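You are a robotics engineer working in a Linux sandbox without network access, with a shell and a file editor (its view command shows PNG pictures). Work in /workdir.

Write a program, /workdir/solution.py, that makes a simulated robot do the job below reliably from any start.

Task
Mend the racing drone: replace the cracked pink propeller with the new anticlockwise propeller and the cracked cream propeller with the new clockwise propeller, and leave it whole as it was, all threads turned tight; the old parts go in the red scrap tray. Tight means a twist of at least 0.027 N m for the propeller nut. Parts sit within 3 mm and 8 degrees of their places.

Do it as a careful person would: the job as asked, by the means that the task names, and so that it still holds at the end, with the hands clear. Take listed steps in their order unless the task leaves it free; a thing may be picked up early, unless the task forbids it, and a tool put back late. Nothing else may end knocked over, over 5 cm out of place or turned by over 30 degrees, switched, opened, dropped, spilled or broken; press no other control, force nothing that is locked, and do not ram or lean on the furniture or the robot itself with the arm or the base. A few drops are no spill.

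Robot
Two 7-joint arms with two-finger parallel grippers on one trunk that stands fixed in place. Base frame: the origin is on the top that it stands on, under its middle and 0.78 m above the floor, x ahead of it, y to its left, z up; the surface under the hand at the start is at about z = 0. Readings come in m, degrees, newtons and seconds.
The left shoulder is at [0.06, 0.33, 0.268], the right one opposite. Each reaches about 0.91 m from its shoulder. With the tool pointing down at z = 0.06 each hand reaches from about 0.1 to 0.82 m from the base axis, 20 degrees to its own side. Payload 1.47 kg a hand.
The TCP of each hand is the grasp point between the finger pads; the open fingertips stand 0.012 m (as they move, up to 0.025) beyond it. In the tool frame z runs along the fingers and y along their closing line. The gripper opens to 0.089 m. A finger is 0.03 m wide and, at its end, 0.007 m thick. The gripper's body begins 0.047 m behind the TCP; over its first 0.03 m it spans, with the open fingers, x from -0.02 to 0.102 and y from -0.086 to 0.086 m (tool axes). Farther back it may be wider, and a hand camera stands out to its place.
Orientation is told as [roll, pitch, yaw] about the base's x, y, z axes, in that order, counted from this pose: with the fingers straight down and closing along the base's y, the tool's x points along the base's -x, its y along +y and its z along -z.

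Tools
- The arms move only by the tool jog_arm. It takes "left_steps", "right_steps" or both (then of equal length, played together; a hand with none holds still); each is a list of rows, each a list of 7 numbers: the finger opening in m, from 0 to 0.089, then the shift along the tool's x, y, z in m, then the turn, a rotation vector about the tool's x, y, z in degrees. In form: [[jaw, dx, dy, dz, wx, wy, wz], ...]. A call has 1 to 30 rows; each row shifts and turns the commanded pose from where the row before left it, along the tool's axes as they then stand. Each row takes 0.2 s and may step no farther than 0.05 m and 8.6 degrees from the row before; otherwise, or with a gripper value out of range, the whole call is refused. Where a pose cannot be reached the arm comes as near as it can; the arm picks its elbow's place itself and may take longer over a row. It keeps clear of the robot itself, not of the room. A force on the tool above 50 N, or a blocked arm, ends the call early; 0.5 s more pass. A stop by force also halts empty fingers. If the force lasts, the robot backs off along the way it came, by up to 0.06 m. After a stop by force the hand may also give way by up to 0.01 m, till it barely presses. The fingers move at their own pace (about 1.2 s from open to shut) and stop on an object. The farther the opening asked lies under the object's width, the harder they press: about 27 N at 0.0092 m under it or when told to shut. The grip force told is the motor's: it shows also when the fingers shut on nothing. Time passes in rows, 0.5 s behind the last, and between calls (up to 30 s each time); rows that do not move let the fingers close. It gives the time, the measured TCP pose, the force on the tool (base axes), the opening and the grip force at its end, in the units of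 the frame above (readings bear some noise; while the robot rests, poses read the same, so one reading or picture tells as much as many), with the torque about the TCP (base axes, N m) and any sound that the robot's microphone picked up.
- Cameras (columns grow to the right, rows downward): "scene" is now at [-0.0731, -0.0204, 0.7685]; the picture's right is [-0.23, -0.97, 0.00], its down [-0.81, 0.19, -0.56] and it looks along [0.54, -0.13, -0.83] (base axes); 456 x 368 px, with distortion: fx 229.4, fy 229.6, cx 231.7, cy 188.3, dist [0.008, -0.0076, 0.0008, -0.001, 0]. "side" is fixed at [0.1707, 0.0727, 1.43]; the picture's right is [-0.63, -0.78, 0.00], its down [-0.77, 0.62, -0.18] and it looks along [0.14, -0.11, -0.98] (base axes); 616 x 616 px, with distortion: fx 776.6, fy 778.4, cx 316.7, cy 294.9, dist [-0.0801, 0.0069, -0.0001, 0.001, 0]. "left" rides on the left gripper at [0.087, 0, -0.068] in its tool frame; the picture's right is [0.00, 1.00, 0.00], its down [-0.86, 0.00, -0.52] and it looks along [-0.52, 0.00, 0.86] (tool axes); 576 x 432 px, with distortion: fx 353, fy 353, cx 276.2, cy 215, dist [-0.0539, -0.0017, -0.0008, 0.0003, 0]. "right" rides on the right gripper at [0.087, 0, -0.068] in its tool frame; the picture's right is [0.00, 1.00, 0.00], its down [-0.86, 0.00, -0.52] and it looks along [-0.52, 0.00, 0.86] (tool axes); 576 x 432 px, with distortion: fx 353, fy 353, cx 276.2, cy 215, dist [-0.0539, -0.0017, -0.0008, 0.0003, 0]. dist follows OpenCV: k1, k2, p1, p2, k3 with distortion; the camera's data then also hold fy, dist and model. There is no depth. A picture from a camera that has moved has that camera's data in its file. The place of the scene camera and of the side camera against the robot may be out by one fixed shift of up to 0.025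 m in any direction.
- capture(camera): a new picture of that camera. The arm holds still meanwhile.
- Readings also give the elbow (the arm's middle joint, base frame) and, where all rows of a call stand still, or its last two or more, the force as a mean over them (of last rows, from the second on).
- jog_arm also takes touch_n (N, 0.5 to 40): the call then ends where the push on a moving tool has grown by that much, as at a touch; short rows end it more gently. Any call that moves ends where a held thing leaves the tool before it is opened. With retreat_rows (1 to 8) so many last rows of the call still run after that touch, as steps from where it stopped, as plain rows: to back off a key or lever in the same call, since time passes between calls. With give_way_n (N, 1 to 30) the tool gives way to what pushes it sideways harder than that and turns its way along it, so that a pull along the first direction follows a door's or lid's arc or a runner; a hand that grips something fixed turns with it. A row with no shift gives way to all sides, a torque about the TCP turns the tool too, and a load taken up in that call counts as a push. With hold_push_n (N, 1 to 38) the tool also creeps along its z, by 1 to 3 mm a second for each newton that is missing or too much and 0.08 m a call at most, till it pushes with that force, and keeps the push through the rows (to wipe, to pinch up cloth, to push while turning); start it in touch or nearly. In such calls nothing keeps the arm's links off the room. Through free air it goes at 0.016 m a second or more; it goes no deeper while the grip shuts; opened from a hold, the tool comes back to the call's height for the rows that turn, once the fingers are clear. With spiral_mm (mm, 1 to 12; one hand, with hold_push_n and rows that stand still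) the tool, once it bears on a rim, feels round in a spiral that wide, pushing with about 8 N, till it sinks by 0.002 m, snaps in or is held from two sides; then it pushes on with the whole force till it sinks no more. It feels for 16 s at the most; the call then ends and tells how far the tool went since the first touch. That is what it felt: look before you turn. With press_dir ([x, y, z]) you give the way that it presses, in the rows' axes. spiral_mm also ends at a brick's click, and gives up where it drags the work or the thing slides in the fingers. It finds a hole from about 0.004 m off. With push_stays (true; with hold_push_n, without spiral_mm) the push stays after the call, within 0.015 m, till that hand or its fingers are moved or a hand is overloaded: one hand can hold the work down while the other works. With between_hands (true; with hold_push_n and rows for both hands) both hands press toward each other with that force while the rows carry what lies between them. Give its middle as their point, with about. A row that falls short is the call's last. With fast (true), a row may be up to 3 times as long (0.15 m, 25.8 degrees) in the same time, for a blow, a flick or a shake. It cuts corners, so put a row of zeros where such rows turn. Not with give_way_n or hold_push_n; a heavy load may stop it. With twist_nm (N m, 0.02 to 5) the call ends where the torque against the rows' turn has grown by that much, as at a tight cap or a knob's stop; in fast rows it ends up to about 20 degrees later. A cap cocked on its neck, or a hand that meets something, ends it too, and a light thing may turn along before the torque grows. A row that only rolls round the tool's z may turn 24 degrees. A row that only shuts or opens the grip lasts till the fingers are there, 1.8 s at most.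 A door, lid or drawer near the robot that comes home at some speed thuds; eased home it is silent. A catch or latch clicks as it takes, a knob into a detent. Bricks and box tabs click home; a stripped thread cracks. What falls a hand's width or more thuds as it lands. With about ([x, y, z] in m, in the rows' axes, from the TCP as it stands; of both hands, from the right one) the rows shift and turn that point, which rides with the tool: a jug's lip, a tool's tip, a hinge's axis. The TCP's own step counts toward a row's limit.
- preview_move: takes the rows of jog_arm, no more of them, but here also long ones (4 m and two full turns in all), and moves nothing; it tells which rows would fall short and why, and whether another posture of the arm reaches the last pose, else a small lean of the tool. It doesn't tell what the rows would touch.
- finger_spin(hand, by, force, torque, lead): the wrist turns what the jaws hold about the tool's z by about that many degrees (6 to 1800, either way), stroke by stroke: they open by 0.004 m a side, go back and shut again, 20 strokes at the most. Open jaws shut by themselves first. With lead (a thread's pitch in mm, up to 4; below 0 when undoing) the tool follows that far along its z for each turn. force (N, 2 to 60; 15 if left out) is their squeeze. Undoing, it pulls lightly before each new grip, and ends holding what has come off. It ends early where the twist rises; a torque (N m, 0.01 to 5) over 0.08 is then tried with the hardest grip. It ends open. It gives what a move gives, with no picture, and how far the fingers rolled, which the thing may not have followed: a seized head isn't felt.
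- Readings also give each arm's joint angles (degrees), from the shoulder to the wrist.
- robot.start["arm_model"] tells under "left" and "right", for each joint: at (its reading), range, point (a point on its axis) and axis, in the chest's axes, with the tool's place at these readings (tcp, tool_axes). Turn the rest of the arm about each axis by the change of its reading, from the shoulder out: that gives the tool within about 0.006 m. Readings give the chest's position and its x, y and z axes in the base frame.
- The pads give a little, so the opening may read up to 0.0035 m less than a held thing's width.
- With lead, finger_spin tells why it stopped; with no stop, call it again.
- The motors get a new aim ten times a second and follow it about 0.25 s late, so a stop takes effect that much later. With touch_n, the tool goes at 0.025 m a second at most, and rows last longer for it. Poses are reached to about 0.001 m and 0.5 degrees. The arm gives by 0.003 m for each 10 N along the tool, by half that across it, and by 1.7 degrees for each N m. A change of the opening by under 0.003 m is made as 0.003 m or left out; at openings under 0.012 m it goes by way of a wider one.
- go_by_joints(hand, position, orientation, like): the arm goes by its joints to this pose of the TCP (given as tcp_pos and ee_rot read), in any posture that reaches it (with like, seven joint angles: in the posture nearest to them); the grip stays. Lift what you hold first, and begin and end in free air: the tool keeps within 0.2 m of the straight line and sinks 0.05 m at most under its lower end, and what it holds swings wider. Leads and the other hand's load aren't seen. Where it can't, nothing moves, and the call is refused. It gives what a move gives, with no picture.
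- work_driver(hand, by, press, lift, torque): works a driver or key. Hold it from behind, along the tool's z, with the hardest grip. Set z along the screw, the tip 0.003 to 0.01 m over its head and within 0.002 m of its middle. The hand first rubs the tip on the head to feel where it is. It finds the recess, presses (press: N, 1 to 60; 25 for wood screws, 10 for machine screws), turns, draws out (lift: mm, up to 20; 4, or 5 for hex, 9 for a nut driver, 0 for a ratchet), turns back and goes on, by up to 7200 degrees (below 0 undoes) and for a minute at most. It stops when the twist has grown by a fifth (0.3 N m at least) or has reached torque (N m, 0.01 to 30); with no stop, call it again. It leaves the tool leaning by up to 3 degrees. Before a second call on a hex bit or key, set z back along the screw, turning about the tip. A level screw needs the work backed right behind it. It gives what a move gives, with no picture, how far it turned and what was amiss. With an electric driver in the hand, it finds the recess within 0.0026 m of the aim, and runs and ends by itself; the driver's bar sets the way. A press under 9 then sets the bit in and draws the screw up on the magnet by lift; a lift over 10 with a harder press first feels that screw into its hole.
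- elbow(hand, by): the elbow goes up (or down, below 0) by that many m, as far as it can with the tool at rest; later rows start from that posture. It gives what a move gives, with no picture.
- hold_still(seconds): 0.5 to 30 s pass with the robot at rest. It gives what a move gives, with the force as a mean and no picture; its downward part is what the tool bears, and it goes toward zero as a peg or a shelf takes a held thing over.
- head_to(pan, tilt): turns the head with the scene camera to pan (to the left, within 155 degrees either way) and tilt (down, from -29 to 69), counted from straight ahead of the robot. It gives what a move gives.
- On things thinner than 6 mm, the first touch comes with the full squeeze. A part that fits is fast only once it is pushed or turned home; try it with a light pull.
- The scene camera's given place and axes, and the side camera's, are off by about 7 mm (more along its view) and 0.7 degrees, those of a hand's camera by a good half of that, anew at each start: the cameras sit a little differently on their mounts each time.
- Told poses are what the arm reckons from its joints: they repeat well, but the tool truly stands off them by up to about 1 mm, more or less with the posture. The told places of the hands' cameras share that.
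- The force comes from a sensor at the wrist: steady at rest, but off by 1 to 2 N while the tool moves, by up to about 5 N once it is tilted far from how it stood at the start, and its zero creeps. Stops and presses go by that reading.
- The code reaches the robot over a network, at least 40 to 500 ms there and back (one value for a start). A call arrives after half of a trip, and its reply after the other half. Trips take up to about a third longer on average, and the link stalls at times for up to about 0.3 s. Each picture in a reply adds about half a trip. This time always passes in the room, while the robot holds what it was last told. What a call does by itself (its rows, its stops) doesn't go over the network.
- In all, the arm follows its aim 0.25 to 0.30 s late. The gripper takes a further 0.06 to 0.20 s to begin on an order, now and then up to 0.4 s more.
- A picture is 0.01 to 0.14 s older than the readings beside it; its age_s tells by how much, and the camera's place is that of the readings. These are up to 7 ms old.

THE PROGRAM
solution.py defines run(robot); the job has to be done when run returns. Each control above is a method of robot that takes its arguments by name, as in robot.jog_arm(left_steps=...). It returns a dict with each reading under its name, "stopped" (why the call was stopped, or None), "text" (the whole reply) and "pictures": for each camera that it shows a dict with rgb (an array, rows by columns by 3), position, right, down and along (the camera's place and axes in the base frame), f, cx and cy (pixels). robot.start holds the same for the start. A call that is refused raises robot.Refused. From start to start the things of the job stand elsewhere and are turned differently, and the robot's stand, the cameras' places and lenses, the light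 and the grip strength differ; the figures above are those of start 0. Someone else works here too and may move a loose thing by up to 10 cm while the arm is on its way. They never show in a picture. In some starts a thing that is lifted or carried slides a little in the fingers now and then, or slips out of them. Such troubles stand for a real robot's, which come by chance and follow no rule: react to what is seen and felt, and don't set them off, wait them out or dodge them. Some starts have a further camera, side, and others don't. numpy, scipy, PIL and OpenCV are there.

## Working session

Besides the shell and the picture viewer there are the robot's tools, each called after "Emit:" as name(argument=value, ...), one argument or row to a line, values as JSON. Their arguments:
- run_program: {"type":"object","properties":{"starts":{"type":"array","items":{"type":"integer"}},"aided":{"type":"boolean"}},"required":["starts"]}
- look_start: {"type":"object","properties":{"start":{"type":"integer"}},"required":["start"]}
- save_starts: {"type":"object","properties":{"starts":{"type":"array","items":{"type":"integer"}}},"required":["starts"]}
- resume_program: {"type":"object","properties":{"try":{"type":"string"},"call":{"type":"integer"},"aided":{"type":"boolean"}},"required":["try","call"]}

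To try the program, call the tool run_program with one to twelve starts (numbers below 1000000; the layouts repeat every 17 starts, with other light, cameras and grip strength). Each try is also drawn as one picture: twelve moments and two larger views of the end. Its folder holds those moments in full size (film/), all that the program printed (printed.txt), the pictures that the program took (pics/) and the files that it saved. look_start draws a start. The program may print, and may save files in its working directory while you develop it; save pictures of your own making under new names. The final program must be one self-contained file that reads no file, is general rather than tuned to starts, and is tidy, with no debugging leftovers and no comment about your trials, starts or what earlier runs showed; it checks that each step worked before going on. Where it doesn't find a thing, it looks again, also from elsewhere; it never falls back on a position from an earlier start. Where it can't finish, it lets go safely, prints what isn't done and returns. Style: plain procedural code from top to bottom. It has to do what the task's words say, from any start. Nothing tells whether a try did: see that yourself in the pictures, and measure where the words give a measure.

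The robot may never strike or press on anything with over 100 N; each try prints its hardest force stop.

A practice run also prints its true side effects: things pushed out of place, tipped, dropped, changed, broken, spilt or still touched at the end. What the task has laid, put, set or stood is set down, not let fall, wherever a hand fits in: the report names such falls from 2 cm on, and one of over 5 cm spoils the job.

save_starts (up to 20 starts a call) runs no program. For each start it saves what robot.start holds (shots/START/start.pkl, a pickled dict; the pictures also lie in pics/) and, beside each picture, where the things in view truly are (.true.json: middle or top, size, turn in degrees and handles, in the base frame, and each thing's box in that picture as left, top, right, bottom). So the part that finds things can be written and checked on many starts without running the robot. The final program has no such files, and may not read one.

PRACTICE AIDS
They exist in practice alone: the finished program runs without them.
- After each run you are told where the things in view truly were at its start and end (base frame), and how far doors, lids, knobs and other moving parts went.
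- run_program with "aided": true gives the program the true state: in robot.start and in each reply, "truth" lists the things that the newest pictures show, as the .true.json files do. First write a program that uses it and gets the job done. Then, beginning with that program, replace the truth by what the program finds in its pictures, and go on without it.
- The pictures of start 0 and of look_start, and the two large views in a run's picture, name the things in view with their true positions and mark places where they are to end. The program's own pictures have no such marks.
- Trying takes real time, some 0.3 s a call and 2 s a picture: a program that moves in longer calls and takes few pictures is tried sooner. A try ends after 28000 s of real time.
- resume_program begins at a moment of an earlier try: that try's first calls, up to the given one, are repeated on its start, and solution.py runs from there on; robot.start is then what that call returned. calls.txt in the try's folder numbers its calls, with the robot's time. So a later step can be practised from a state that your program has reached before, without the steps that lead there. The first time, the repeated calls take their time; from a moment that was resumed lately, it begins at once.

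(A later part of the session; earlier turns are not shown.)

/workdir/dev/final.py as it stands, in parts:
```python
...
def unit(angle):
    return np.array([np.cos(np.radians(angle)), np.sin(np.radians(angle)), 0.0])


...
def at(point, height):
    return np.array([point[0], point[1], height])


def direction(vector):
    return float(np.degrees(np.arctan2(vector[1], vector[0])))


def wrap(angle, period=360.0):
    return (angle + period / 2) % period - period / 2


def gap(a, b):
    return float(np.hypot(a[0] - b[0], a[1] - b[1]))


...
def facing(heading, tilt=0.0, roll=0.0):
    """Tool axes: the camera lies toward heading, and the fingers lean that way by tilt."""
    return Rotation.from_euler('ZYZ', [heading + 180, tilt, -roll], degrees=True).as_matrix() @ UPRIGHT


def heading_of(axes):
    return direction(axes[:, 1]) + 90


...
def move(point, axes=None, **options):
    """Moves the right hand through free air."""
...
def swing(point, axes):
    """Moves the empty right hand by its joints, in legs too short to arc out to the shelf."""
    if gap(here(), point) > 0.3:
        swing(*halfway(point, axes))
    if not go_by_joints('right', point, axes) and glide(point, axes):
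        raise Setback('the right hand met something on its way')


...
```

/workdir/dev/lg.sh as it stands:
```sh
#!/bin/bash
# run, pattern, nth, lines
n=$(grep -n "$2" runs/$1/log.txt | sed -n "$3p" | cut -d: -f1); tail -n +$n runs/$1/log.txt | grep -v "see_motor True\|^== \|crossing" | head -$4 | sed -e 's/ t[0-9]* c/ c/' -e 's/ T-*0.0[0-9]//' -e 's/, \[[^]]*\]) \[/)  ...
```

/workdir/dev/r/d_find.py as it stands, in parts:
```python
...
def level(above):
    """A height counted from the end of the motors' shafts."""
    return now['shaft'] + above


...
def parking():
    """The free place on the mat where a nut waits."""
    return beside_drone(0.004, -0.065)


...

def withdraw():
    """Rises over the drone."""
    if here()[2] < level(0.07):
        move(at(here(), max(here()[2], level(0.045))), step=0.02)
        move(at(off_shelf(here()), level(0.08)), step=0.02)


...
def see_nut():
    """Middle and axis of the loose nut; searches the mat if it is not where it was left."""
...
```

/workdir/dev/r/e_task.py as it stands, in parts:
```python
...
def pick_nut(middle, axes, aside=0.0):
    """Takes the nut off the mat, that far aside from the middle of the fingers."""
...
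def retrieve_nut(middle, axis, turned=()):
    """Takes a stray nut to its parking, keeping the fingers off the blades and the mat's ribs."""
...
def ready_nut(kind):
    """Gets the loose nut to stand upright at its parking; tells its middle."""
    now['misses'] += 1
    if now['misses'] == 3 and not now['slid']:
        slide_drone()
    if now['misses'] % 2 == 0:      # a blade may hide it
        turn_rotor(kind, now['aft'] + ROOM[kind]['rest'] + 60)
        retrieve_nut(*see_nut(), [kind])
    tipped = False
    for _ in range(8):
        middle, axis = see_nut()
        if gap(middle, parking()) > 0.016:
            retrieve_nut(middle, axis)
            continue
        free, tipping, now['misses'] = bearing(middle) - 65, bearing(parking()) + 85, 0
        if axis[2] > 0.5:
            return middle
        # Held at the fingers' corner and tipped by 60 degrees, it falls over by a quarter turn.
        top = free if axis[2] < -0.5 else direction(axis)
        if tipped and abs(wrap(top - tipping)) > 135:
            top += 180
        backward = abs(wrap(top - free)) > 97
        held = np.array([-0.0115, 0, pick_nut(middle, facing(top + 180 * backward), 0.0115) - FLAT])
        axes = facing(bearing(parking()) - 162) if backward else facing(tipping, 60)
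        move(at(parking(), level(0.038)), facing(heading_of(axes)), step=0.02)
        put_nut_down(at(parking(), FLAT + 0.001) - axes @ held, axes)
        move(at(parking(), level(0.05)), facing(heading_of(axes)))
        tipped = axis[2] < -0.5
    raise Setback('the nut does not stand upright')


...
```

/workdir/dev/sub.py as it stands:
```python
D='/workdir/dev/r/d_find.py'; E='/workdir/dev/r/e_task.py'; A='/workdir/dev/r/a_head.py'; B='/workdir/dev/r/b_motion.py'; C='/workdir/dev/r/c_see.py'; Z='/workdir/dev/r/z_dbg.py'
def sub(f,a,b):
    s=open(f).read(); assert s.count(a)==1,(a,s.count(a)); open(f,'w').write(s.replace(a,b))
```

Emit:
run_program(
  starts=[220,206,207,209,210,212],
  aided=true,
)

```text
start 220: the program ran to its end; ended at 1223 s after 755 calls; force stops 0; side effects: none; picture: runs/054_start220/film.png
truly, at the start (base frame, m): clockwise propeller middle [0.411, -0.2, 0.035], turned -90.0 degrees; anticlockwise propeller middle [0.451, 0.123, 0.024], turned -71.0 degrees; anticlockwise propeller middle [0.282, -0.196, 0.035], turned -90.0 degrees; clockwise propeller middle [0.491, -0.001, 0.024], turned -71.0 degrees; propeller nut middle [0.422, -0.206, 0.041], turned -90.0 degrees; propeller nut middle [0.423, -0.384, 0.041], turned -90.0 degrees; propeller nut middle [0.286, -0.208, 0.041], turned -90.0 degrees; propeller nut middle [0.289, -0.387, 0.041], turned -90.0 degrees; cracked pink propeller middle [0.433, -0.388, 0.035], turned -90.0 degrees; cracked cream propeller middle [0.296, -0.378, 0.035], turned -90.0 degrees; red scrap tray top [0.245, -0.655, 0.004], turned -90.0 degrees; propeller stand middle [0.451, 0.051, 0.015], turned -71.0 degrees; first screw box lid middle [0.505, -0.138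, 0.01], turned to -0.0 degrees (shut 0.0, open 150.0); second screw box lid middle [0.505, -0.178, 0.01], turned to -0.0 degrees (shut 0.0, open 150.0); rear right motor middle [0.422, -0.206, 0.022], turned to -0.0 degrees (shut 0.0, open 360.0); third screw box lid middle [0.505, -0.219, 0.01], turned to -0.0 degrees (shut 0.0, open 150.0)
truly, at the end (base frame, m): clockwise propeller middle [0.404, -0.174, 0.035], turned -87.0 degrees; anticlockwise propeller middle [0.451, 0.123, 0.024], turned -71.0 degrees; anticlockwise propeller middle [0.275, -0.177, 0.035], turned -87.0 degrees; clockwise propeller middle [0.491, -0.001, 0.024], turned -71.0 degrees; propeller nut middle [0.415, -0.18, 0.041], turned -87.0 degrees; propeller nut middle [0.367, -0.427, 0.007], turned -142.0 degrees; propeller nut middle [0.279, -0.189, 0.041], turned -87.0 degrees; propeller nut middle [0.292, -0.368, 0.041], turned -85.0 degrees; cracked pink propeller middle [0.432, -0.348, 0.035], turned -9.0 degrees; cracked cream propeller middle [0.299, -0.358, 0.035], turned -85.0 degrees; red scrap tray top [0.245, -0.655, 0.004], turned -90.0 degrees; front left motor middle [0.292, -0.368, 0.022], turned to 2.3 degrees (shut 0.0, open 360.0); spare motor middle [0.312, 0.447, 0.02], turned -35.0 degrees; flight battery middle [0.367, 0.55, 0.019], turned -90.0 degrees; spare arm middle [0.239, 0.395, 0.005], turned -90.0 degrees; spare motor middle [0.305, 0.403, 0.02], turned -110.0 degrees
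truly, parts that move: first screw box lid turns from 0 (shut) to 150 (open) degrees: -0 at the start, -0 to -0 on the way, -0 at the end; second screw box lid turns from 0 (shut) to 150 (open) degrees: -0 at the start, -0 to -0 on the way, -0 at the end; rear right motor turns from 0 (shut) to 360 (open) degrees: -0 at the start, -0 to -0 on the way, -0 at the end; third screw box lid turns from 0 (shut) to 150 (open) degrees: -0 at the start, -0 to -0 on the way, -0 at the end; battery connector turns from 0 (shut) to 82 (open) degrees: 67.1 at the start, 67.1 to 67.1 on the way, 67.1 at the end; front left motor turns from 0 (shut) to 360 (open) degrees: -0 at the start, -0.3 to 18 on the way, 2.3 at the end; front right motor turns from 0 (shut) to 360 (open) degrees: -0 at the start, -0 to -0 on the way, -0 at the end; rear left motor turns from 0 (shut) to 360 (open) degrees: -0 at the start, -42.3 to 84.6 on the way, 77.7 at the end

start 206: the program ran to its end; ended at 911 s after 528 calls; force stops 0; side effects: none; picture: runs/054_start206/film.png
truly, at the start (base frame, m): clockwise propeller middle [0.461, -0.05, 0.035], turned -90.0 degrees; anticlockwise propeller middle [0.51, 0.273, 0.024], turned -68.0 degrees; anticlockwise propeller middle [0.332, -0.046, 0.035], turned -90.0 degrees; clockwise propeller middle [0.556, 0.151, 0.024], turned -68.0 degrees; propeller nut middle [0.472, -0.056, 0.041], turned -90.0 degrees; propeller nut middle [0.473, -0.234, 0.041], turned -90.0 degrees; propeller nut middle [0.336, -0.058, 0.041], turned -90.0 degrees; propeller nut middle [0.339, -0.237, 0.041], turned -90.0 degrees; cracked pink propeller middle [0.483, -0.238, 0.035], turned -90.0 degrees; cracked cream propeller middle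 [0.346, -0.228, 0.035], turned -90.0 degrees; red scrap tray top [0.295, -0.505, 0.004], turned -90.0 degrees; front left motor middle [0.339, -0.237, 0.022], turned to -0.0 degrees (shut 0.0, open 360.0); rear left motor middle [0.473, -0.234, 0.022], turned to -0.0 degrees (shut 0.0, open 360.0); battery connector middle [0.415, -0.11, 0.055], turned to 67.1 degrees (shut 0.0, open 82.0); coiled cable middle [0.688, -0.394, 0.467], turned -4.0 degrees; red scrap tray middle [0.295, -0.505, 0.013], turned -90.0 degrees
truly, at the end (base frame, m): clockwise propeller middle [0.461, -0.037, 0.035], turned -88.0 degrees; anticlockwise propeller middle [0.51, 0.273, 0.024], turned -68.0 degrees; anticlockwise propeller middle [0.332, -0.038, 0.035], turned -88.0 degrees; clockwise propeller middle [0.556, 0.151, 0.024], turned -68.0 degrees; propeller nut middle [0.472, -0.043, 0.041], turned -88.0 degrees; propeller nut middle [0.505, -0.304, 0.007], turned 55.0 degrees; propeller nut middle [0.336, -0.05, 0.041], turned -88.0 degrees; propeller nut middle [0.347, -0.229, 0.041], turned -72.0 degrees; cracked pink propeller middle [0.488, -0.228, 0.035], turned -113.0 degrees; cracked cream propeller middle [0.351, -0.218, 0.035], turned -72.0 degrees; red scrap tray top [0.295, -0.505, 0.004], turned -90.0 degrees; spare arm middle [0.289, 0.545, 0.005], turned -90.0 degrees; spare arm middle [0.317, 0.545, 0.005], turned -90.0 degrees; spare parts tray middle [0.327, 0.545, 0.009], turned -90.0 degrees; front left motor middle [0.347, -0.229, 0.022], turned to 15.3 degrees (shut 0.0, open 360.0); spare motor middle [0.355, 0.553, 0.02], turned -110.0 degrees
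truly, parts that move: front left motor turns from 0 (shut) to 360 (open) degrees: -0 at the start, -0 to 15.3 on the way, 15.3 at the end; rear left motor turns from 0 (shut) to 360 (open) degrees: -0 at the start, -52.3 to 19.6 on the way, -25.6 at the end; battery connector turns from 0 (shut) to 82 (open) degrees: 67.1 at the start, 67.1 to 67.1 on the way, 67.1 at the end; front right motor turns from 0 (shut) to 360 (open) degrees: -0 at the start, -0 to -0 on the way, -0 at the end; rear right motor turns from 0 (shut) to 360 (open) degrees: 0 at the start, 0 to 0 on the way, 0 at the end; second screw box lid turns from 0 (shut) to 150 (open) degrees: -0 at the start, -0 to -0 on the way, -0 at the end; third screw box lid turns from 0 (shut) to 150 (open) degrees: -0 at the start, -0 to -0 on the way, -0 at the end; first screw box lid turns from 0 (shut) to 150 (open) degrees: -0 at the start, -0 to -0 on the way, -0 at the end

start 207: the program ran to its end; ended at 1094 s after 544 calls; force stops 0; side effects: none; picture: runs/054_start207/film.png
truly, at the start (base frame, m): clockwise propeller middle [0.411, -0.1, 0.035], turned -90.0 degrees; anticlockwise propeller middle [0.503, 0.221, 0.024], turned -103.0 degrees; anticlockwise propeller middle [0.282, -0.096, 0.035], turned -90.0 degrees; clockwise propeller middle [0.471, 0.095, 0.024], turned -103.0 degrees; propeller nut middle [0.422, -0.106, 0.041], turned -90.0 degrees; propeller nut middle [0.423, -0.284, 0.041], turned -90.0 degrees; propeller nut middle [0.286, -0.108, 0.041], turned -90.0 degrees; propeller nut middle [0.289, -0.287, 0.041], turned -90.0 degrees; cracked pink propeller middle [0.433, -0.288, 0.035], turned -90.0 degrees; cracked cream propeller middle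 [0.296, -0.278, 0.035], turned -90.0 degrees; red scrap tray top [0.245, -0.555, 0.004], turned -90.0 degrees; coiled cable middle [0.638, -0.444, 0.467], turned -4.0 degrees; soldering iron middle [0.613, -0.592, 0.113], turned -91.0 degrees; battery connector middle [0.365, -0.16, 0.055], turned to 67.1 degrees (shut 0.0, open 82.0); drinking glass middle [0.556, -0.488, 0.052], turned -90.0 degrees; front right motor middle [0.286, -0.108, 0.022], turned to -0.0 degrees (shut 0.0, open 360.0)
truly, at the end (base frame, m): clockwise propeller middle [0.411, -0.099, 0.035], turned -87.0 degrees; anticlockwise propeller middle [0.503, 0.221, 0.024], turned -103.0 degrees; anticlockwise propeller middle [0.282, -0.103, 0.035], turned -87.0 degrees; clockwise propeller middle [0.471, 0.095, 0.024], turned -103.0 degrees; propeller nut middle [0.422, -0.105, 0.041], turned -87.0 degrees; propeller nut middle [0.372, -0.352, 0.007], turned -69.0 degrees; propeller nut middle [0.286, -0.115, 0.041], turned -87.0 degrees; propeller nut middle [0.3, -0.293, 0.041], turned -87.0 degrees; cracked pink propeller middle [0.438, -0.293, 0.035], turned -133.0 degrees; cracked cream propeller middle [0.306, -0.284, 0.035], turned -87.0 degrees; red scrap tray top [0.245, -0.555, 0.004], turned -90.0 degrees; spare arm middle [0.239, 0.495, 0.005], turned -90.0 degrees; spare arm middle [0.267, 0.495, 0.005], turned -90.0 degrees; spare motor middle [0.312, 0.547, 0.02], turned -35.0 degrees; spare parts tray middle [0.277, 0.495, 0.009], turned -90.0 degrees; spare motor middle [0.305, 0.503, 0.02], turned -110.0 degrees
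truly, parts that move: battery connector turns from 0 (shut) to 82 (open) degrees: 67.1 at the start, 67.1 to 67.1 on the way, 67.1 at the end; front right motor turns from 0 (shut) to 360 (open) degrees: -0 at the start, -0 to -0 on the way, -0 at the end; front left motor turns from 0 (shut) to 360 (open) degrees: -0 at the start, -0.4 to 2.7 on the way, -0.1 at the end; rear left motor turns from 0 (shut) to 360 (open) degrees: -0 at the start, -84.3 to 14.2 on the way, -46.7 at the end; rear right motor turns from 0 (shut) to 360 (open) degrees: -0 at the start, -0 to -0 on the way, -0 at the end; second screw box lid turns from 0 (shut) to 150 (open) degrees: -0 at the start, -0 to -0 on the way, -0 at the end; third screw box lid turns from 0 (shut) to 150 (open) degrees: -0 at the start, -0 to -0 on the way, -0 at the end; first screw box lid turns from 0 (shut) to 150 (open) degrees: -0 at the start, -0 to -0 on the way, -0 at the end

start 209: the program ran to its end; ended at 988 s after 609 calls; force stops 0; side effects: none; picture: runs/054_start209/film.png
truly, at the start (base frame, m): clockwise propeller middle [0.461, -0.05, 0.035], turned -90.0 degrees; anticlockwise propeller middle [0.514, 0.279, 0.024], turned -64.0 degrees; anticlockwise propeller middle [0.332, -0.046, 0.035], turned -90.0 degrees; clockwise propeller middle [0.569, 0.16, 0.024], turned -64.0 degrees; propeller nut middle [0.472, -0.056, 0.041], turned -90.0 degrees; propeller nut middle [0.473, -0.234, 0.041], turned -90.0 degrees; propeller nut middle [0.336, -0.058, 0.041], turned -90.0 degrees; propeller nut middle [0.339, -0.237, 0.041], turned -90.0 degrees; cracked pink propeller middle [0.483, -0.238, 0.035], turned -90.0 degrees; cracked cream propeller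 middle [0.346, -0.228, 0.035], turned -90.0 degrees; red scrap tray top [0.295, -0.505, 0.004], turned -90.0 degrees; front left motor middle [0.339, -0.237, 0.022], turned to -0.0 degrees (shut 0.0, open 360.0); battery connector middle [0.415, -0.11, 0.055], turned to 67.1 degrees (shut 0.0, open 82.0); rear right motor middle [0.472, -0.056, 0.022], turned to -0.0 degrees (shut 0.0, open 360.0); rear left motor middle [0.473, -0.234, 0.022], turned to -0.0 degrees (shut 0.0, open 360.0); racing drone middle [0.403, -0.147, 0.047], turned -90.0 degrees
truly, at the end (base frame, m): clockwise propeller middle [0.449, -0.032, 0.035], turned -89.0 degrees; anticlockwise propeller middle [0.514, 0.279, 0.024], turned -64.0 degrees; anticlockwise propeller middle [0.32, -0.031, 0.035], turned -89.0 degrees; clockwise propeller middle [0.569, 0.16, 0.024], turned -64.0 degrees; propeller nut middle [0.459, -0.039, 0.041], turned -89.0 degrees; propeller nut middle [0.406, -0.284, 0.007], turned 124.0 degrees; propeller nut middle [0.323, -0.043, 0.041], turned -89.0 degrees; propeller nut middle [0.33, -0.222, 0.041], turned -74.0 degrees; cracked pink propeller middle [0.469, -0.226, 0.035], turned -129.0 degrees; cracked cream propeller middle [0.335, -0.212, 0.035], turned -75.0 degrees; red scrap tray top [0.295, -0.505, 0.004], turned -90.0 degrees; spare arm middle [0.289, 0.545, 0.005], turned -90.0 degrees; spare arm middle [0.317, 0.545, 0.005], turned -90.0 degrees; spare parts tray middle [0.327, 0.545, 0.009], turned -90.0 degrees; front left motor middle [0.33, -0.222, 0.022], turned to 14.3 degrees (shut 0.0, open 360.0); spare motor middle [0.355, 0.553, 0.02], turned -110.0 degrees
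truly, parts that move: front left motor turns from 0 (shut) to 360 (open) degrees: -0 at the start, -0 to 14.3 on the way, 14.3 at the end; battery connector turns from 0 (shut) to 82 (open) degrees: 67.1 at the start, 67.1 to 67.1 on the way, 67.1 at the end; rear right motor turns from 0 (shut) to 360 (open) degrees: -0 at the start, -0 to -0 on the way, 0 at the end; rear left motor turns from 0 (shut) to 360 (open) degrees: -0 at the start, -100.2 to 14.8 on the way, -40.1 at the end; front right motor turns from 0 (shut) to 360 (open) degrees: -0 at the start, -0 to -0 on the way, 0 at the end; second screw box lid turns from 0 (shut) to 150 (open) degrees: -0 at the start, -0 to -0 on the way, -0 at the end; first screw box lid turns from 0 (shut) to 150 (open) degrees: -0 at the start, -0 to -0 on the way, -0 at the end; third screw box lid turns from 0 (shut) to 150 (open) degrees: -0 at the start, -0 to -0 on the way, -0 at the end

start 210: the program ran to its end; ended at 1118 s after 599 calls; force stops 0; side effects: none; picture: runs/054_start210/film.png
truly, at the start (base frame, m): clockwise propeller middle [0.461, -0.15, 0.035], turned -90.0 degrees; anticlockwise propeller middle [0.5, 0.169, 0.024], turned -90.0 degrees; anticlockwise propeller middle [0.332, -0.146, 0.035], turned -90.0 degrees; clockwise propeller middle [0.498, 0.038, 0.024], turned -90.0 degrees; propeller nut middle [0.472, -0.156, 0.041], turned -90.0 degrees; propeller nut middle [0.473, -0.334, 0.041], turned -90.0 degrees; propeller nut middle [0.336, -0.158, 0.041], turned -90.0 degrees; propeller nut middle [0.339, -0.337, 0.041], turned -90.0 degrees; cracked pink propeller middle [0.483, -0.338, 0.035], turned -90.0 degrees; cracked cream propeller middle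 [0.346, -0.328, 0.035], turned -90.0 degrees; red scrap tray top [0.295, -0.605, 0.004], turned -90.0 degrees; coiled cable middle [0.688, -0.494, 0.467], turned -4.0 degrees; battery connector middle [0.415, -0.21, 0.055], turned to 67.1 degrees (shut 0.0, open 82.0); rear right motor middle [0.472, -0.156, 0.022], turned to -0.0 degrees (shut 0.0, open 360.0); first screw box lid middle [0.555, -0.087, 0.01], turned to -0.0 degrees (shut 0.0, open 150.0); second screw box lid middle [0.555, -0.127, 0.01], turned to -0.0 degrees (shut 0.0, open 150.0)
truly, at the end (base frame, m): clockwise propeller middle [0.444, -0.122, 0.035], turned -82.0 degrees; anticlockwise propeller middle [0.5, 0.169, 0.024], turned -90.0 degrees; anticlockwise propeller middle [0.315, -0.135, 0.035], turned -82.0 degrees; clockwise propeller middle [0.498, 0.038, 0.024], turned -90.0 degrees; propeller nut middle [0.455, -0.127, 0.041], turned -82.0 degrees; propeller nut middle [0.48, -0.303, 0.041], turned -114.0 degrees; propeller nut middle [0.32, -0.147, 0.041], turned -82.0 degrees; propeller nut middle [0.428, -0.377, 0.007], turned 168.0 degrees; cracked pink propeller middle [0.487, -0.311, 0.035], turned -114.0 degrees; cracked cream propeller middle [0.352, -0.335, 0.035], turned 151.0 degrees; red scrap tray top [0.295, -0.605, 0.004], turned -90.0 degrees; front left motor middle [0.347, -0.324, 0.022], turned to -126.5 degrees (shut 0.0, open 360.0); spare arm middle [0.289, 0.445, 0.005], turned -90.0 degrees; spare motor middle [0.362, 0.497, 0.02], turned -35.0 degrees; spare arm middle [0.317, 0.445, 0.005], turned -90.0 degrees; spare parts tray middle [0.327, 0.445, 0.009], turned -90.0 degrees
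truly, parts that move: battery connector turns from 0 (shut) to 82 (open) degrees: 67.1 at the start, 67.1 to 67.1 on the way, 67.1 at the end; rear right motor turns from 0 (shut) to 360 (open) degrees: -0 at the start, -0 to -0 on the way, -0 at the end; first screw box lid turns from 0 (shut) to 150 (open) degrees: -0 at the start, -0 to -0 on the way, -0 at the end; second screw box lid turns from 0 (shut) to 150 (open) degrees: -0 at the start, -0 to -0 on the way, -0 at the end; front left motor turns from 0 (shut) to 360 (open) degrees: -0 at the start, -126.5 to 40.7 on the way, -126.5 at the end; front right motor turns from 0 (shut) to 360 (open) degrees: -0 at the start, -0 to -0 on the way, -0 at the end; rear left motor turns from 0 (shut) to 360 (open) degrees: -0 at the start, -31.4 to 12.2 on the way, -31.4 at the end; third screw box lid turns from 0 (shut) to 150 (open) degrees: -0 at the start, -0 to -0 on the way, -0 at the end

start 212: the program ran to its end; ended at 1226 s after 757 calls; force stops 1, the hardest at 50 N; side effects: none; picture: runs/054_start212/film.png
truly, at the start (base frame, m): clockwise propeller middle [0.411, 0.0, 0.035], turned -90.0 degrees; anticlockwise propeller middle [0.485, 0.321, 0.024], turned -102.0 degrees; anticlockwise propeller middle [0.282, 0.004, 0.035], turned -90.0 degrees; clockwise propeller middle [0.455, 0.194, 0.024], turned -102.0 degrees; propeller nut middle [0.422, -0.006, 0.041], turned -90.0 degrees; propeller nut middle [0.423, -0.184, 0.041], turned -90.0 degrees; propeller nut middle [0.286, -0.008, 0.041], turned -90.0 degrees; propeller nut middle [0.289, -0.187, 0.041], turned -90.0 degrees; cracked pink propeller middle [0.433, -0.188, 0.035], turned -90.0 degrees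; cracked cream propeller middle [0.296, -0.178, 0.035], turned -90.0 degrees; red scrap tray top [0.245, -0.455, 0.004], turned -90.0 degrees; coiled cable middle [0.638, -0.344, 0.467], turned -4.0 degrees; battery connector middle [0.365, -0.06, 0.055], turned to 67.1 degrees (shut 0.0, open 82.0); rear right motor middle [0.422, -0.006, 0.022], turned to -0.0 degrees (shut 0.0, open 360.0); racing drone middle [0.353, -0.097, 0.047], turned -90.0 degrees; front right motor middle [0.286, -0.008, 0.022], turned to -0.0 degrees (shut 0.0, open 360.0)
truly, at the end (base frame, m): clockwise propeller middle [0.408, 0.023, 0.035], turned -88.0 degrees; anticlockwise propeller middle [0.485, 0.321, 0.024], turned -102.0 degrees; anticlockwise propeller middle [0.279, 0.024, 0.035], turned -88.0 degrees; clockwise propeller middle [0.455, 0.194, 0.024], turned -102.0 degrees; propeller nut middle [0.419, 0.017, 0.041], turned -88.0 degrees; propeller nut middle [0.365, -0.229, 0.007], turned -106.0 degrees; propeller nut middle [0.283, 0.012, 0.041], turned -88.0 degrees; propeller nut middle [0.291, -0.167, 0.041], turned -85.0 degrees; cracked pink propeller middle [0.413, -0.16, 0.035], turned 109.0 degrees; cracked cream propeller middle [0.297, -0.158, 0.035], turned -85.0 degrees; red scrap tray top [0.245, -0.455, 0.004], turned -90.0 degrees; spare arm middle [0.267, 0.595, 0.005], turned -90.0 degrees; spare parts tray middle [0.277, 0.595, 0.009], turned -90.0 degrees; spare motor middle [0.307, 0.56, 0.02], turned -90.0 degrees; spare motor middle [0.305, 0.603, 0.02], turned -110.0 degrees; spare motor middle [0.312, 0.647, 0.02], turned -35.0 degrees
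truly, parts that move: battery connector turns from 0 (shut) to 82 (open) degrees: 67.1 at the start, 67.1 to 67.1 on the way, 67.1 at the end; rear right motor turns from 0 (shut) to 360 (open) degrees: -0 at the start, -0 to -0 on the way, -0 at the end; front right motor turns from 0 (shut) to 360 (open) degrees: -0 at the start, -0 to -0 on the way, -0 at the end; front left motor turns from 0 (shut) to 360 (open) degrees: -0 at the start, -22.4 to 3.8 on the way, 3.7 at the end; rear left motor turns from 0 (shut) to 360 (open) degrees: -0 at the start, -200.6 to 14.5 on the way, -162 at the end; second screw box lid turns from 0 (shut) to 150 (open) degrees: -0 at the start, -0 to -0 on the way, -0 at the end; third screw box lid turns from 0 (shut) to 150 (open) degrees: -0 at the start, -0 to -0 on the way, -0 at the end; first screw box lid turns from 0 (shut) to 150 (open) degrees: -0 at the start, -0 to -0 on the way, -0 at the end
```

```bash
cd /workdir; for d in runs/054_*; do echo "== $d"; grep -h "^DROP\|^While\|^GOT\|^GAVE\|Error\|slide_drone" $d/log.txt | uniq -c | sed 's/^ *1 //;s/\[.*//' | cut -c1-70 | tr '\n' ';'; echo; done
```

```text
== runs/054_start206
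GOT 0 58 s ;DROP pink 0 0.75 ;      2 While the fingers do not get down to the loose nut;   slide_drone  t490 c257 ;      6 While the fingers do not get down to the loose nut;GAVE UP;
== runs/054_start207
GOT 0 64 s ;DROP pink 0 0.2432 ;GOT 1 147 s ;DROP pink 1 0.3752 ;While there is no nut between the fingers;GOT 2 329 s ;DROP pink 2 0 ;GOT 1 61 s ;DROP pink 3 0.9047 ;GOT 1 214 s ;
== runs/054_start209
GOT 0 52 s ;DROP pink 0 0.9579 ;While there is no nut between the fingers;While the nut is not to be seen;   slide_drone  t505 c295 ;GOT 3 399 s ;DROP pink 1 0.6673 ;GOT 1 119 s ;DROP pink 2 0.5923 ;GOT 1 119 s ;DROP pink 3 0 ;GOT 1 49 s ;
== runs/054_start210
GOT 0 57 s ;DROP cream 0 0.8521 ;GOT 1 248 s ;DROP cream 1 0.648 ;      2 While the fingers do not get down to the loose nut;   slide_drone  t758 c395 ;GOT 3 350 s ;DROP cream 2 0.1173 ;GOT 1 58 s ;DROP cream 3 0.2544 ;GOT 1 135 s ;
== runs/054_start212
GOT 0 51 s ;DROP pink 0 0.1648 ;GOT 1 49 s ;DROP pink 1 1 ;While the fingers do not get down to the loose nut;While the right hand does not get where it should;   slide_drone  t505 c311 ;While the nut does not stand upright;GOT 4 721 s ;DROP pink 2 0.2167 ;GOT 1 116 s ;DROP pink 3 0 ;GOT 1 49 s ;
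== runs/054_start220
GOT 0 50 s ;DROP pink 0 0.9771 ;      2 While the nut is not to be seen;   slide_drone  t509 c303 ;GOT 3 575 s ;DROP pink 1 0 ;GOT 1 129 s ;DROP pink 2 0.5232 ;GOT 1 117 s ;DROP pink 3 0.1683 ;GOT 1 116 s ;
```

```bash
cd /workdir; dev/lg.sh 054_start212 "^DROP" 2 90 190 | grep -v "touch False\|turn_rotor" | head -44; echo; dev/lg.sh 054_start206 "^DROP" 1 70 150 | grep -v "turn_rotor\|0\.06[56]" | head -24
```

```text
DROP pink 1 1 [0.0673, 0.0024, 0.085]
   find_nut ([0.4351, -0.1773, 0.007], [0.0, 0.0, 1.0], 0.1749) #29 []
   find_nut ([0.3577, -0.1392, 0.007], [0.0, 0.0, 1.0], 0.6564) #30 ['propeller nut [0.358, -0.141, 0.007] y-109.0 t180']
   find_nut ([0.3581, -0.1396, 0.007], [0.0, 0.0, -1.0], 0.6758) #33 ['propeller nut [0.358, -0.141, 0.007] y-109.0 t180']
   touch True c210 [0.3636, -0.1467, 0.0838] h-89 w0.0205 F[-0.8, -2.0, 2.4]
While the fingers do not get down to the loose nut
   find_nut ([0.3579, -0.1395, 0.007], [0.0, 0.0, -1.0], 0.6559) #44 ['propeller nut [0.358, -0.141, 0.007] y-109.0 t180']
    !! c269 [0.3591, -0.1461, 0.0865] h-88 w0.0289 F[-0.5, -0.4, 0.3] jog_arm stopped in row 2 (right hand): the force on the tool passed its limit at 50 N (the reading []
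While the right hand does not get where it should
   touch True c289 [0.423, -0.1663, 0.065] h-73 w0.0049 F[1.0, 1.4, -0.5]
   touch True c302 [0.2891, -0.1657, 0.065] h-65 w0.0091 F[0.2, 1.8, -0.4]
   slide_drone  c311 [0.4225, -0.1664, 0.0895] h-71 w0.0300 F[0.1, 0.0, -0.7]
   find_nut ([0.3582, -0.1395, 0.007], [0.0, 0.0, -1.0], 0.7693) #58 ['propeller nut [0.358, -0.14, 0.007] y-109.0 t180']
   pick_nut 0.0285 c351 [0.3576, -0.1473, 0.0853] h-87 w0.0091 F[-0.5, -0.4, -0.7]
   touch True c355 [0.3689, -0.2332, 0.0281] h-46 w0.0091 F[-0.2, -0.5, 0.0]
   park_nut  c357 [0.3688, -0.2336, 0.0774] h-46 w0.0243 F[-0.2, -0.3, -0.7]
   retrieve_nut  c381 [0.2892, -0.1664, 0.09] h-59 w0.0300 F[-0.5, -0.6, -0.7]
   find_nut ([0.3644, -0.2273, 0.007], [0.0, 0.0, -1.0], 0.8413) #69 ['propeller nut [0.364, -0.228, 0.007] y-68.0 t180']
   pick_nut 0.0289 c396 [0.3727, -0.2365, 0.0856] h-46 w0.0087 F[-0.2, 0.0, -0.7]
   touch True c401 [0.3663, -0.2402, 0.0288] h103 w0.0087 F[0.5, 1.1, -1.4] T0.11
   find_nut ([0.3652, -0.2285, 0.007], [-0.342, 0.9397, 0.0], 0.7473) #72 ['propeller nut [0.365, -0.23, 0.007] y19.0 t90']
   pick_nut 0.0287 c419 [0.3687, -0.2395, 0.085] h-70 w0.0091 F[-0.1, -0.3, -0.4]
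   touch True c423 [0.3547, -0.2356, 0.0289] h-144 w0.0091 F[-0.6, -0.4, -0.1]
   find_nut ([0.3629, -0.2291, 0.007], [0.342, -0.9397, 0.0], 0.7762) #75 ['propeller nut [0.363, -0.229, 0.007] y-54.0 t90']
   touch True c439 [0.3666, -0.24, 0.0282] h-70 w0.0205 F[-0.1, -0.2, -0.3]
   pick_nut 0.0281 c441 [0.3664, -0.2402, 0.0856] h-70 w0.0072 F[-0.2, -0.1, -0.2]
   touch True c446 [0.3665, -0.2402, 0.0285] h103 w0.0072 F[0.7, 1.1, -1.4] T0.12
   find_nut ([0.3639, -0.2264, 0.007], [-0.9397, -0.342, 0.0], 0.7346) #78 ['propeller nut [0.363, -0.227, 0.007] y-77.0 t90']
   pick_nut 0.0289 c464 [0.3748, -0.2233, 0.0858] h20 w0.0091 F[-0.1, -0.4, -0.8]
   touch True c469 [0.3538, -0.2353, 0.0291] h-144 w0.0091 F[-0.1, 0.0, -0.4]
   find_nut ([0.3642, -0.2277, 0.007], [0.1736, -0.9848, 0.0], 0.7779) #81 ['propeller nut [0.364, -0.228, 0.007] y126.0 t90']
   pick_nut 0.0287 c487 [0.366, -0.2389, 0.0857] h-80 w0.0072 F[-0.2, -0.3, -0.7]
   touch True c492 [0.3661, -0.2404, 0.0285] h104 w0.0072 F[0.4, 0.9, -1.3]
   find_nut ([0.3635, -0.2272, 0.007], [-0.9397, -0.342, 0.0], 0.7469) #84 ['propeller nut [0.363, -0.228, 0.007] y-76.0 t90']
   pick_nut 0.0292 c510 [0.3746, -0.2233, 0.085] h20 w0.0091 F[-0.5, -0.2, -0.9]
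   touch True c515 [0.3543, -0.2354, 0.0291] h-144 w0.0091 F[-0.4, -0.2, -0.3]
   find_nut ([0.3639, -0.2281, 0.007], [0.342, -0.9397, 0.0], 0.798) #87 ['propeller nut [0.364, -0.228, 0.007] y127.0 t90']
   pick_nut 0.0286 c533 [0.3673, -0.239, 0.0853] h-70 w0.0072 F[-0.6, -0.2, -0.9]
   touch True c538 [0.3666, -0.2408, 0.0288] h104 w0.0072 F[0.2, 1.4, -1.1]
While the nut does not stand upright
   find_nut ([0.3641, -0.2274, 0.007], [-0.9397, -0.342, 0.0], 0.7439) #92 ['propeller nut [0.364, -0.228, 0.007] y-77.0 t90']
   pick_nut 0.0294 c570 [0.375, -0.2238, 0.0854] h20 w0.0091 F[0.0, -0.1, -0.6]
   touch True c575 [0.3537, -0.2349, 0.0283] h-143 w0.0091 F[-0.9, 0.1, -0.3]

DROP pink 0 0.75 [0.0518, -0.0143, 0.0848]
   touch False c118 [0.4736, -0.2311, 0.0649] h-82 w0.0245 F[-0.7, 0.3, -0.5]
   find_nut ([0.4699, -0.2492, 0.007], [0.0, 0.0, -1.0], 0.2483) #23 []
   find_nut ([0.5033, -0.3028, 0.007], [-0.0, -1.0, 0.0], 0.6792) #24 ['propeller nut [0.504, -0.304, 0.007] y55.0 t0']
   find_nut ([0.5046, -0.3026, 0.007], [0.5, -0.866, 0.0], 0.705) #27 ['propeller nut [0.504, -0.304, 0.007] y55.0 t0']
   touch False c163 [0.4995, -0.2938, 0.0345] h-60 w0.0201 F[-0.4, 0.4, -0.6]
   touch True c164 [0.4997, -0.2936, 0.0335] h-60 w0.0201 F[-0.6, 0.2, -0.2]
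While the fingers do not get down to the loose nut
   find_nut ([0.5047, -0.3024, 0.007], [0.5, -0.866, 0.0], 0.6958) #36 ['propeller nut [0.504, -0.304, 0.007] y55.0 t0']
   touch False c214 [0.5047, -0.3024, 0.0342] h-60 w0.0201 F[-0.2, 0.3, -0.6]
   touch True c215 [0.5048, -0.3023, 0.0337] h-60 w0.0201 F[-0.3, 0.3, -0.1]
While the fingers do not get down to the loose nut
   slide_drone  c257 [0.4761, -0.2275, 0.0899] h-81 w0.0304 F[-0.2, 0.4, -0.7]
   find_nut ([0.5047, -0.3025, 0.007], [0.5, -0.866, 0.0], 0.7026) #48 ['propeller nut [0.504, -0.304, 0.007] y55.0 t0']
   touch False c284 [0.5044, -0.3022, 0.0344] h-60 w0.0201 F[-0.1, 0.2, -0.4]
   touch True c285 [0.505, -0.3021, 0.0336] h-60 w0.0201 F[0.0, 0.4, 0.0]
While the fingers do not get down to the loose nut
   find_nut ([0.5047, -0.3023, 0.007], [0.5, -0.866, 0.0], 0.6958) #57 ['propeller nut [0.504, -0.304, 0.007] y55.0 t0']
   touch False c335 [0.51, -0.3111, 0.034] h-60 w0.0201 F[-0.2, 0.6, -0.3]
   touch True c336 [0.5102, -0.3112, 0.0336] h-60 w0.0201 F[-0.4, 0.6, 0.0]
While the fingers do not get down to the loose nut
   touch False c345 [0.4774, -0.2207, 0.0645] h-72 w0.0240 F[-0.4, 0.6, -0.1]
   find_nut ([0.5049, -0.3023, 0.007], [0.5, -0.866, 0.0], 0.699) #64 ['propeller nut [0.504, -0.304, 0.007] y55.0 t0']
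   touch False c377 [0.5099, -0.3111, 0.0345] h-60 w0.0201 F[-0.5, 0.8, -0.2]
```

```bash
cd /workdir; python - <<'E'
exec(open('dev/sub.py').read())
sub(E,'''    withdraw()
    swing(at(middle, level(0.08)), facing(heading))
    pick_nut(middle, facing(heading), aside)
''','''    withdraw()
    swing(at(middle + aside * unit(heading), level(0.08)), facing(heading))
    move(at(middle + aside * unit(heading), level(0.03)), jaw=0.02, step=0.005, touch_n=4)
    pick_nut(middle, facing(heading), aside)
''')
sub(E,'''    tipped = False
    for _ in range(8):
        middle, axis = see_nut()
        if gap(middle, parking()) > 0.016:
            retrieve_nut(middle, axis)
            continue
''','''    expected = None
    for _ in range(8):
        middle, axis = see_nut()
        if gap(middle, parking()) > 0.016:
            retrieve_nut(middle, axis)
            expected = None
            continue
''')
sub(E,'''        top = free if axis[2] < -0.5 else direction(axis)
        if tipped and abs(wrap(top - tipping)) > 135:
            top += 180
''','''        top = direction(axis)
        if axis[2] < -0.5:
            top = free
        elif expected is not None and abs(wrap(top - expected)) > 70:
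            top = expected
''')
sub(E,'''        tipped = axis[2] < -0.5
''','''        expected = tipping if axis[2] < -0.5 else heading_of(axes) + 180 if backward else None
''')
E
sed -i 's/^SEED=1/SEED=7/' dev/t6.py; sed -i "s/^CHANCE=.*/CHANCE={'remove_nut':0.15,'scrap_prop':0.15,'fit_prop':0.25,'fit_nut':0.2}/" dev/t6.py; dev/build.sh dev/r/z_dbg.py
```

```text
1301 dev/final.py
```

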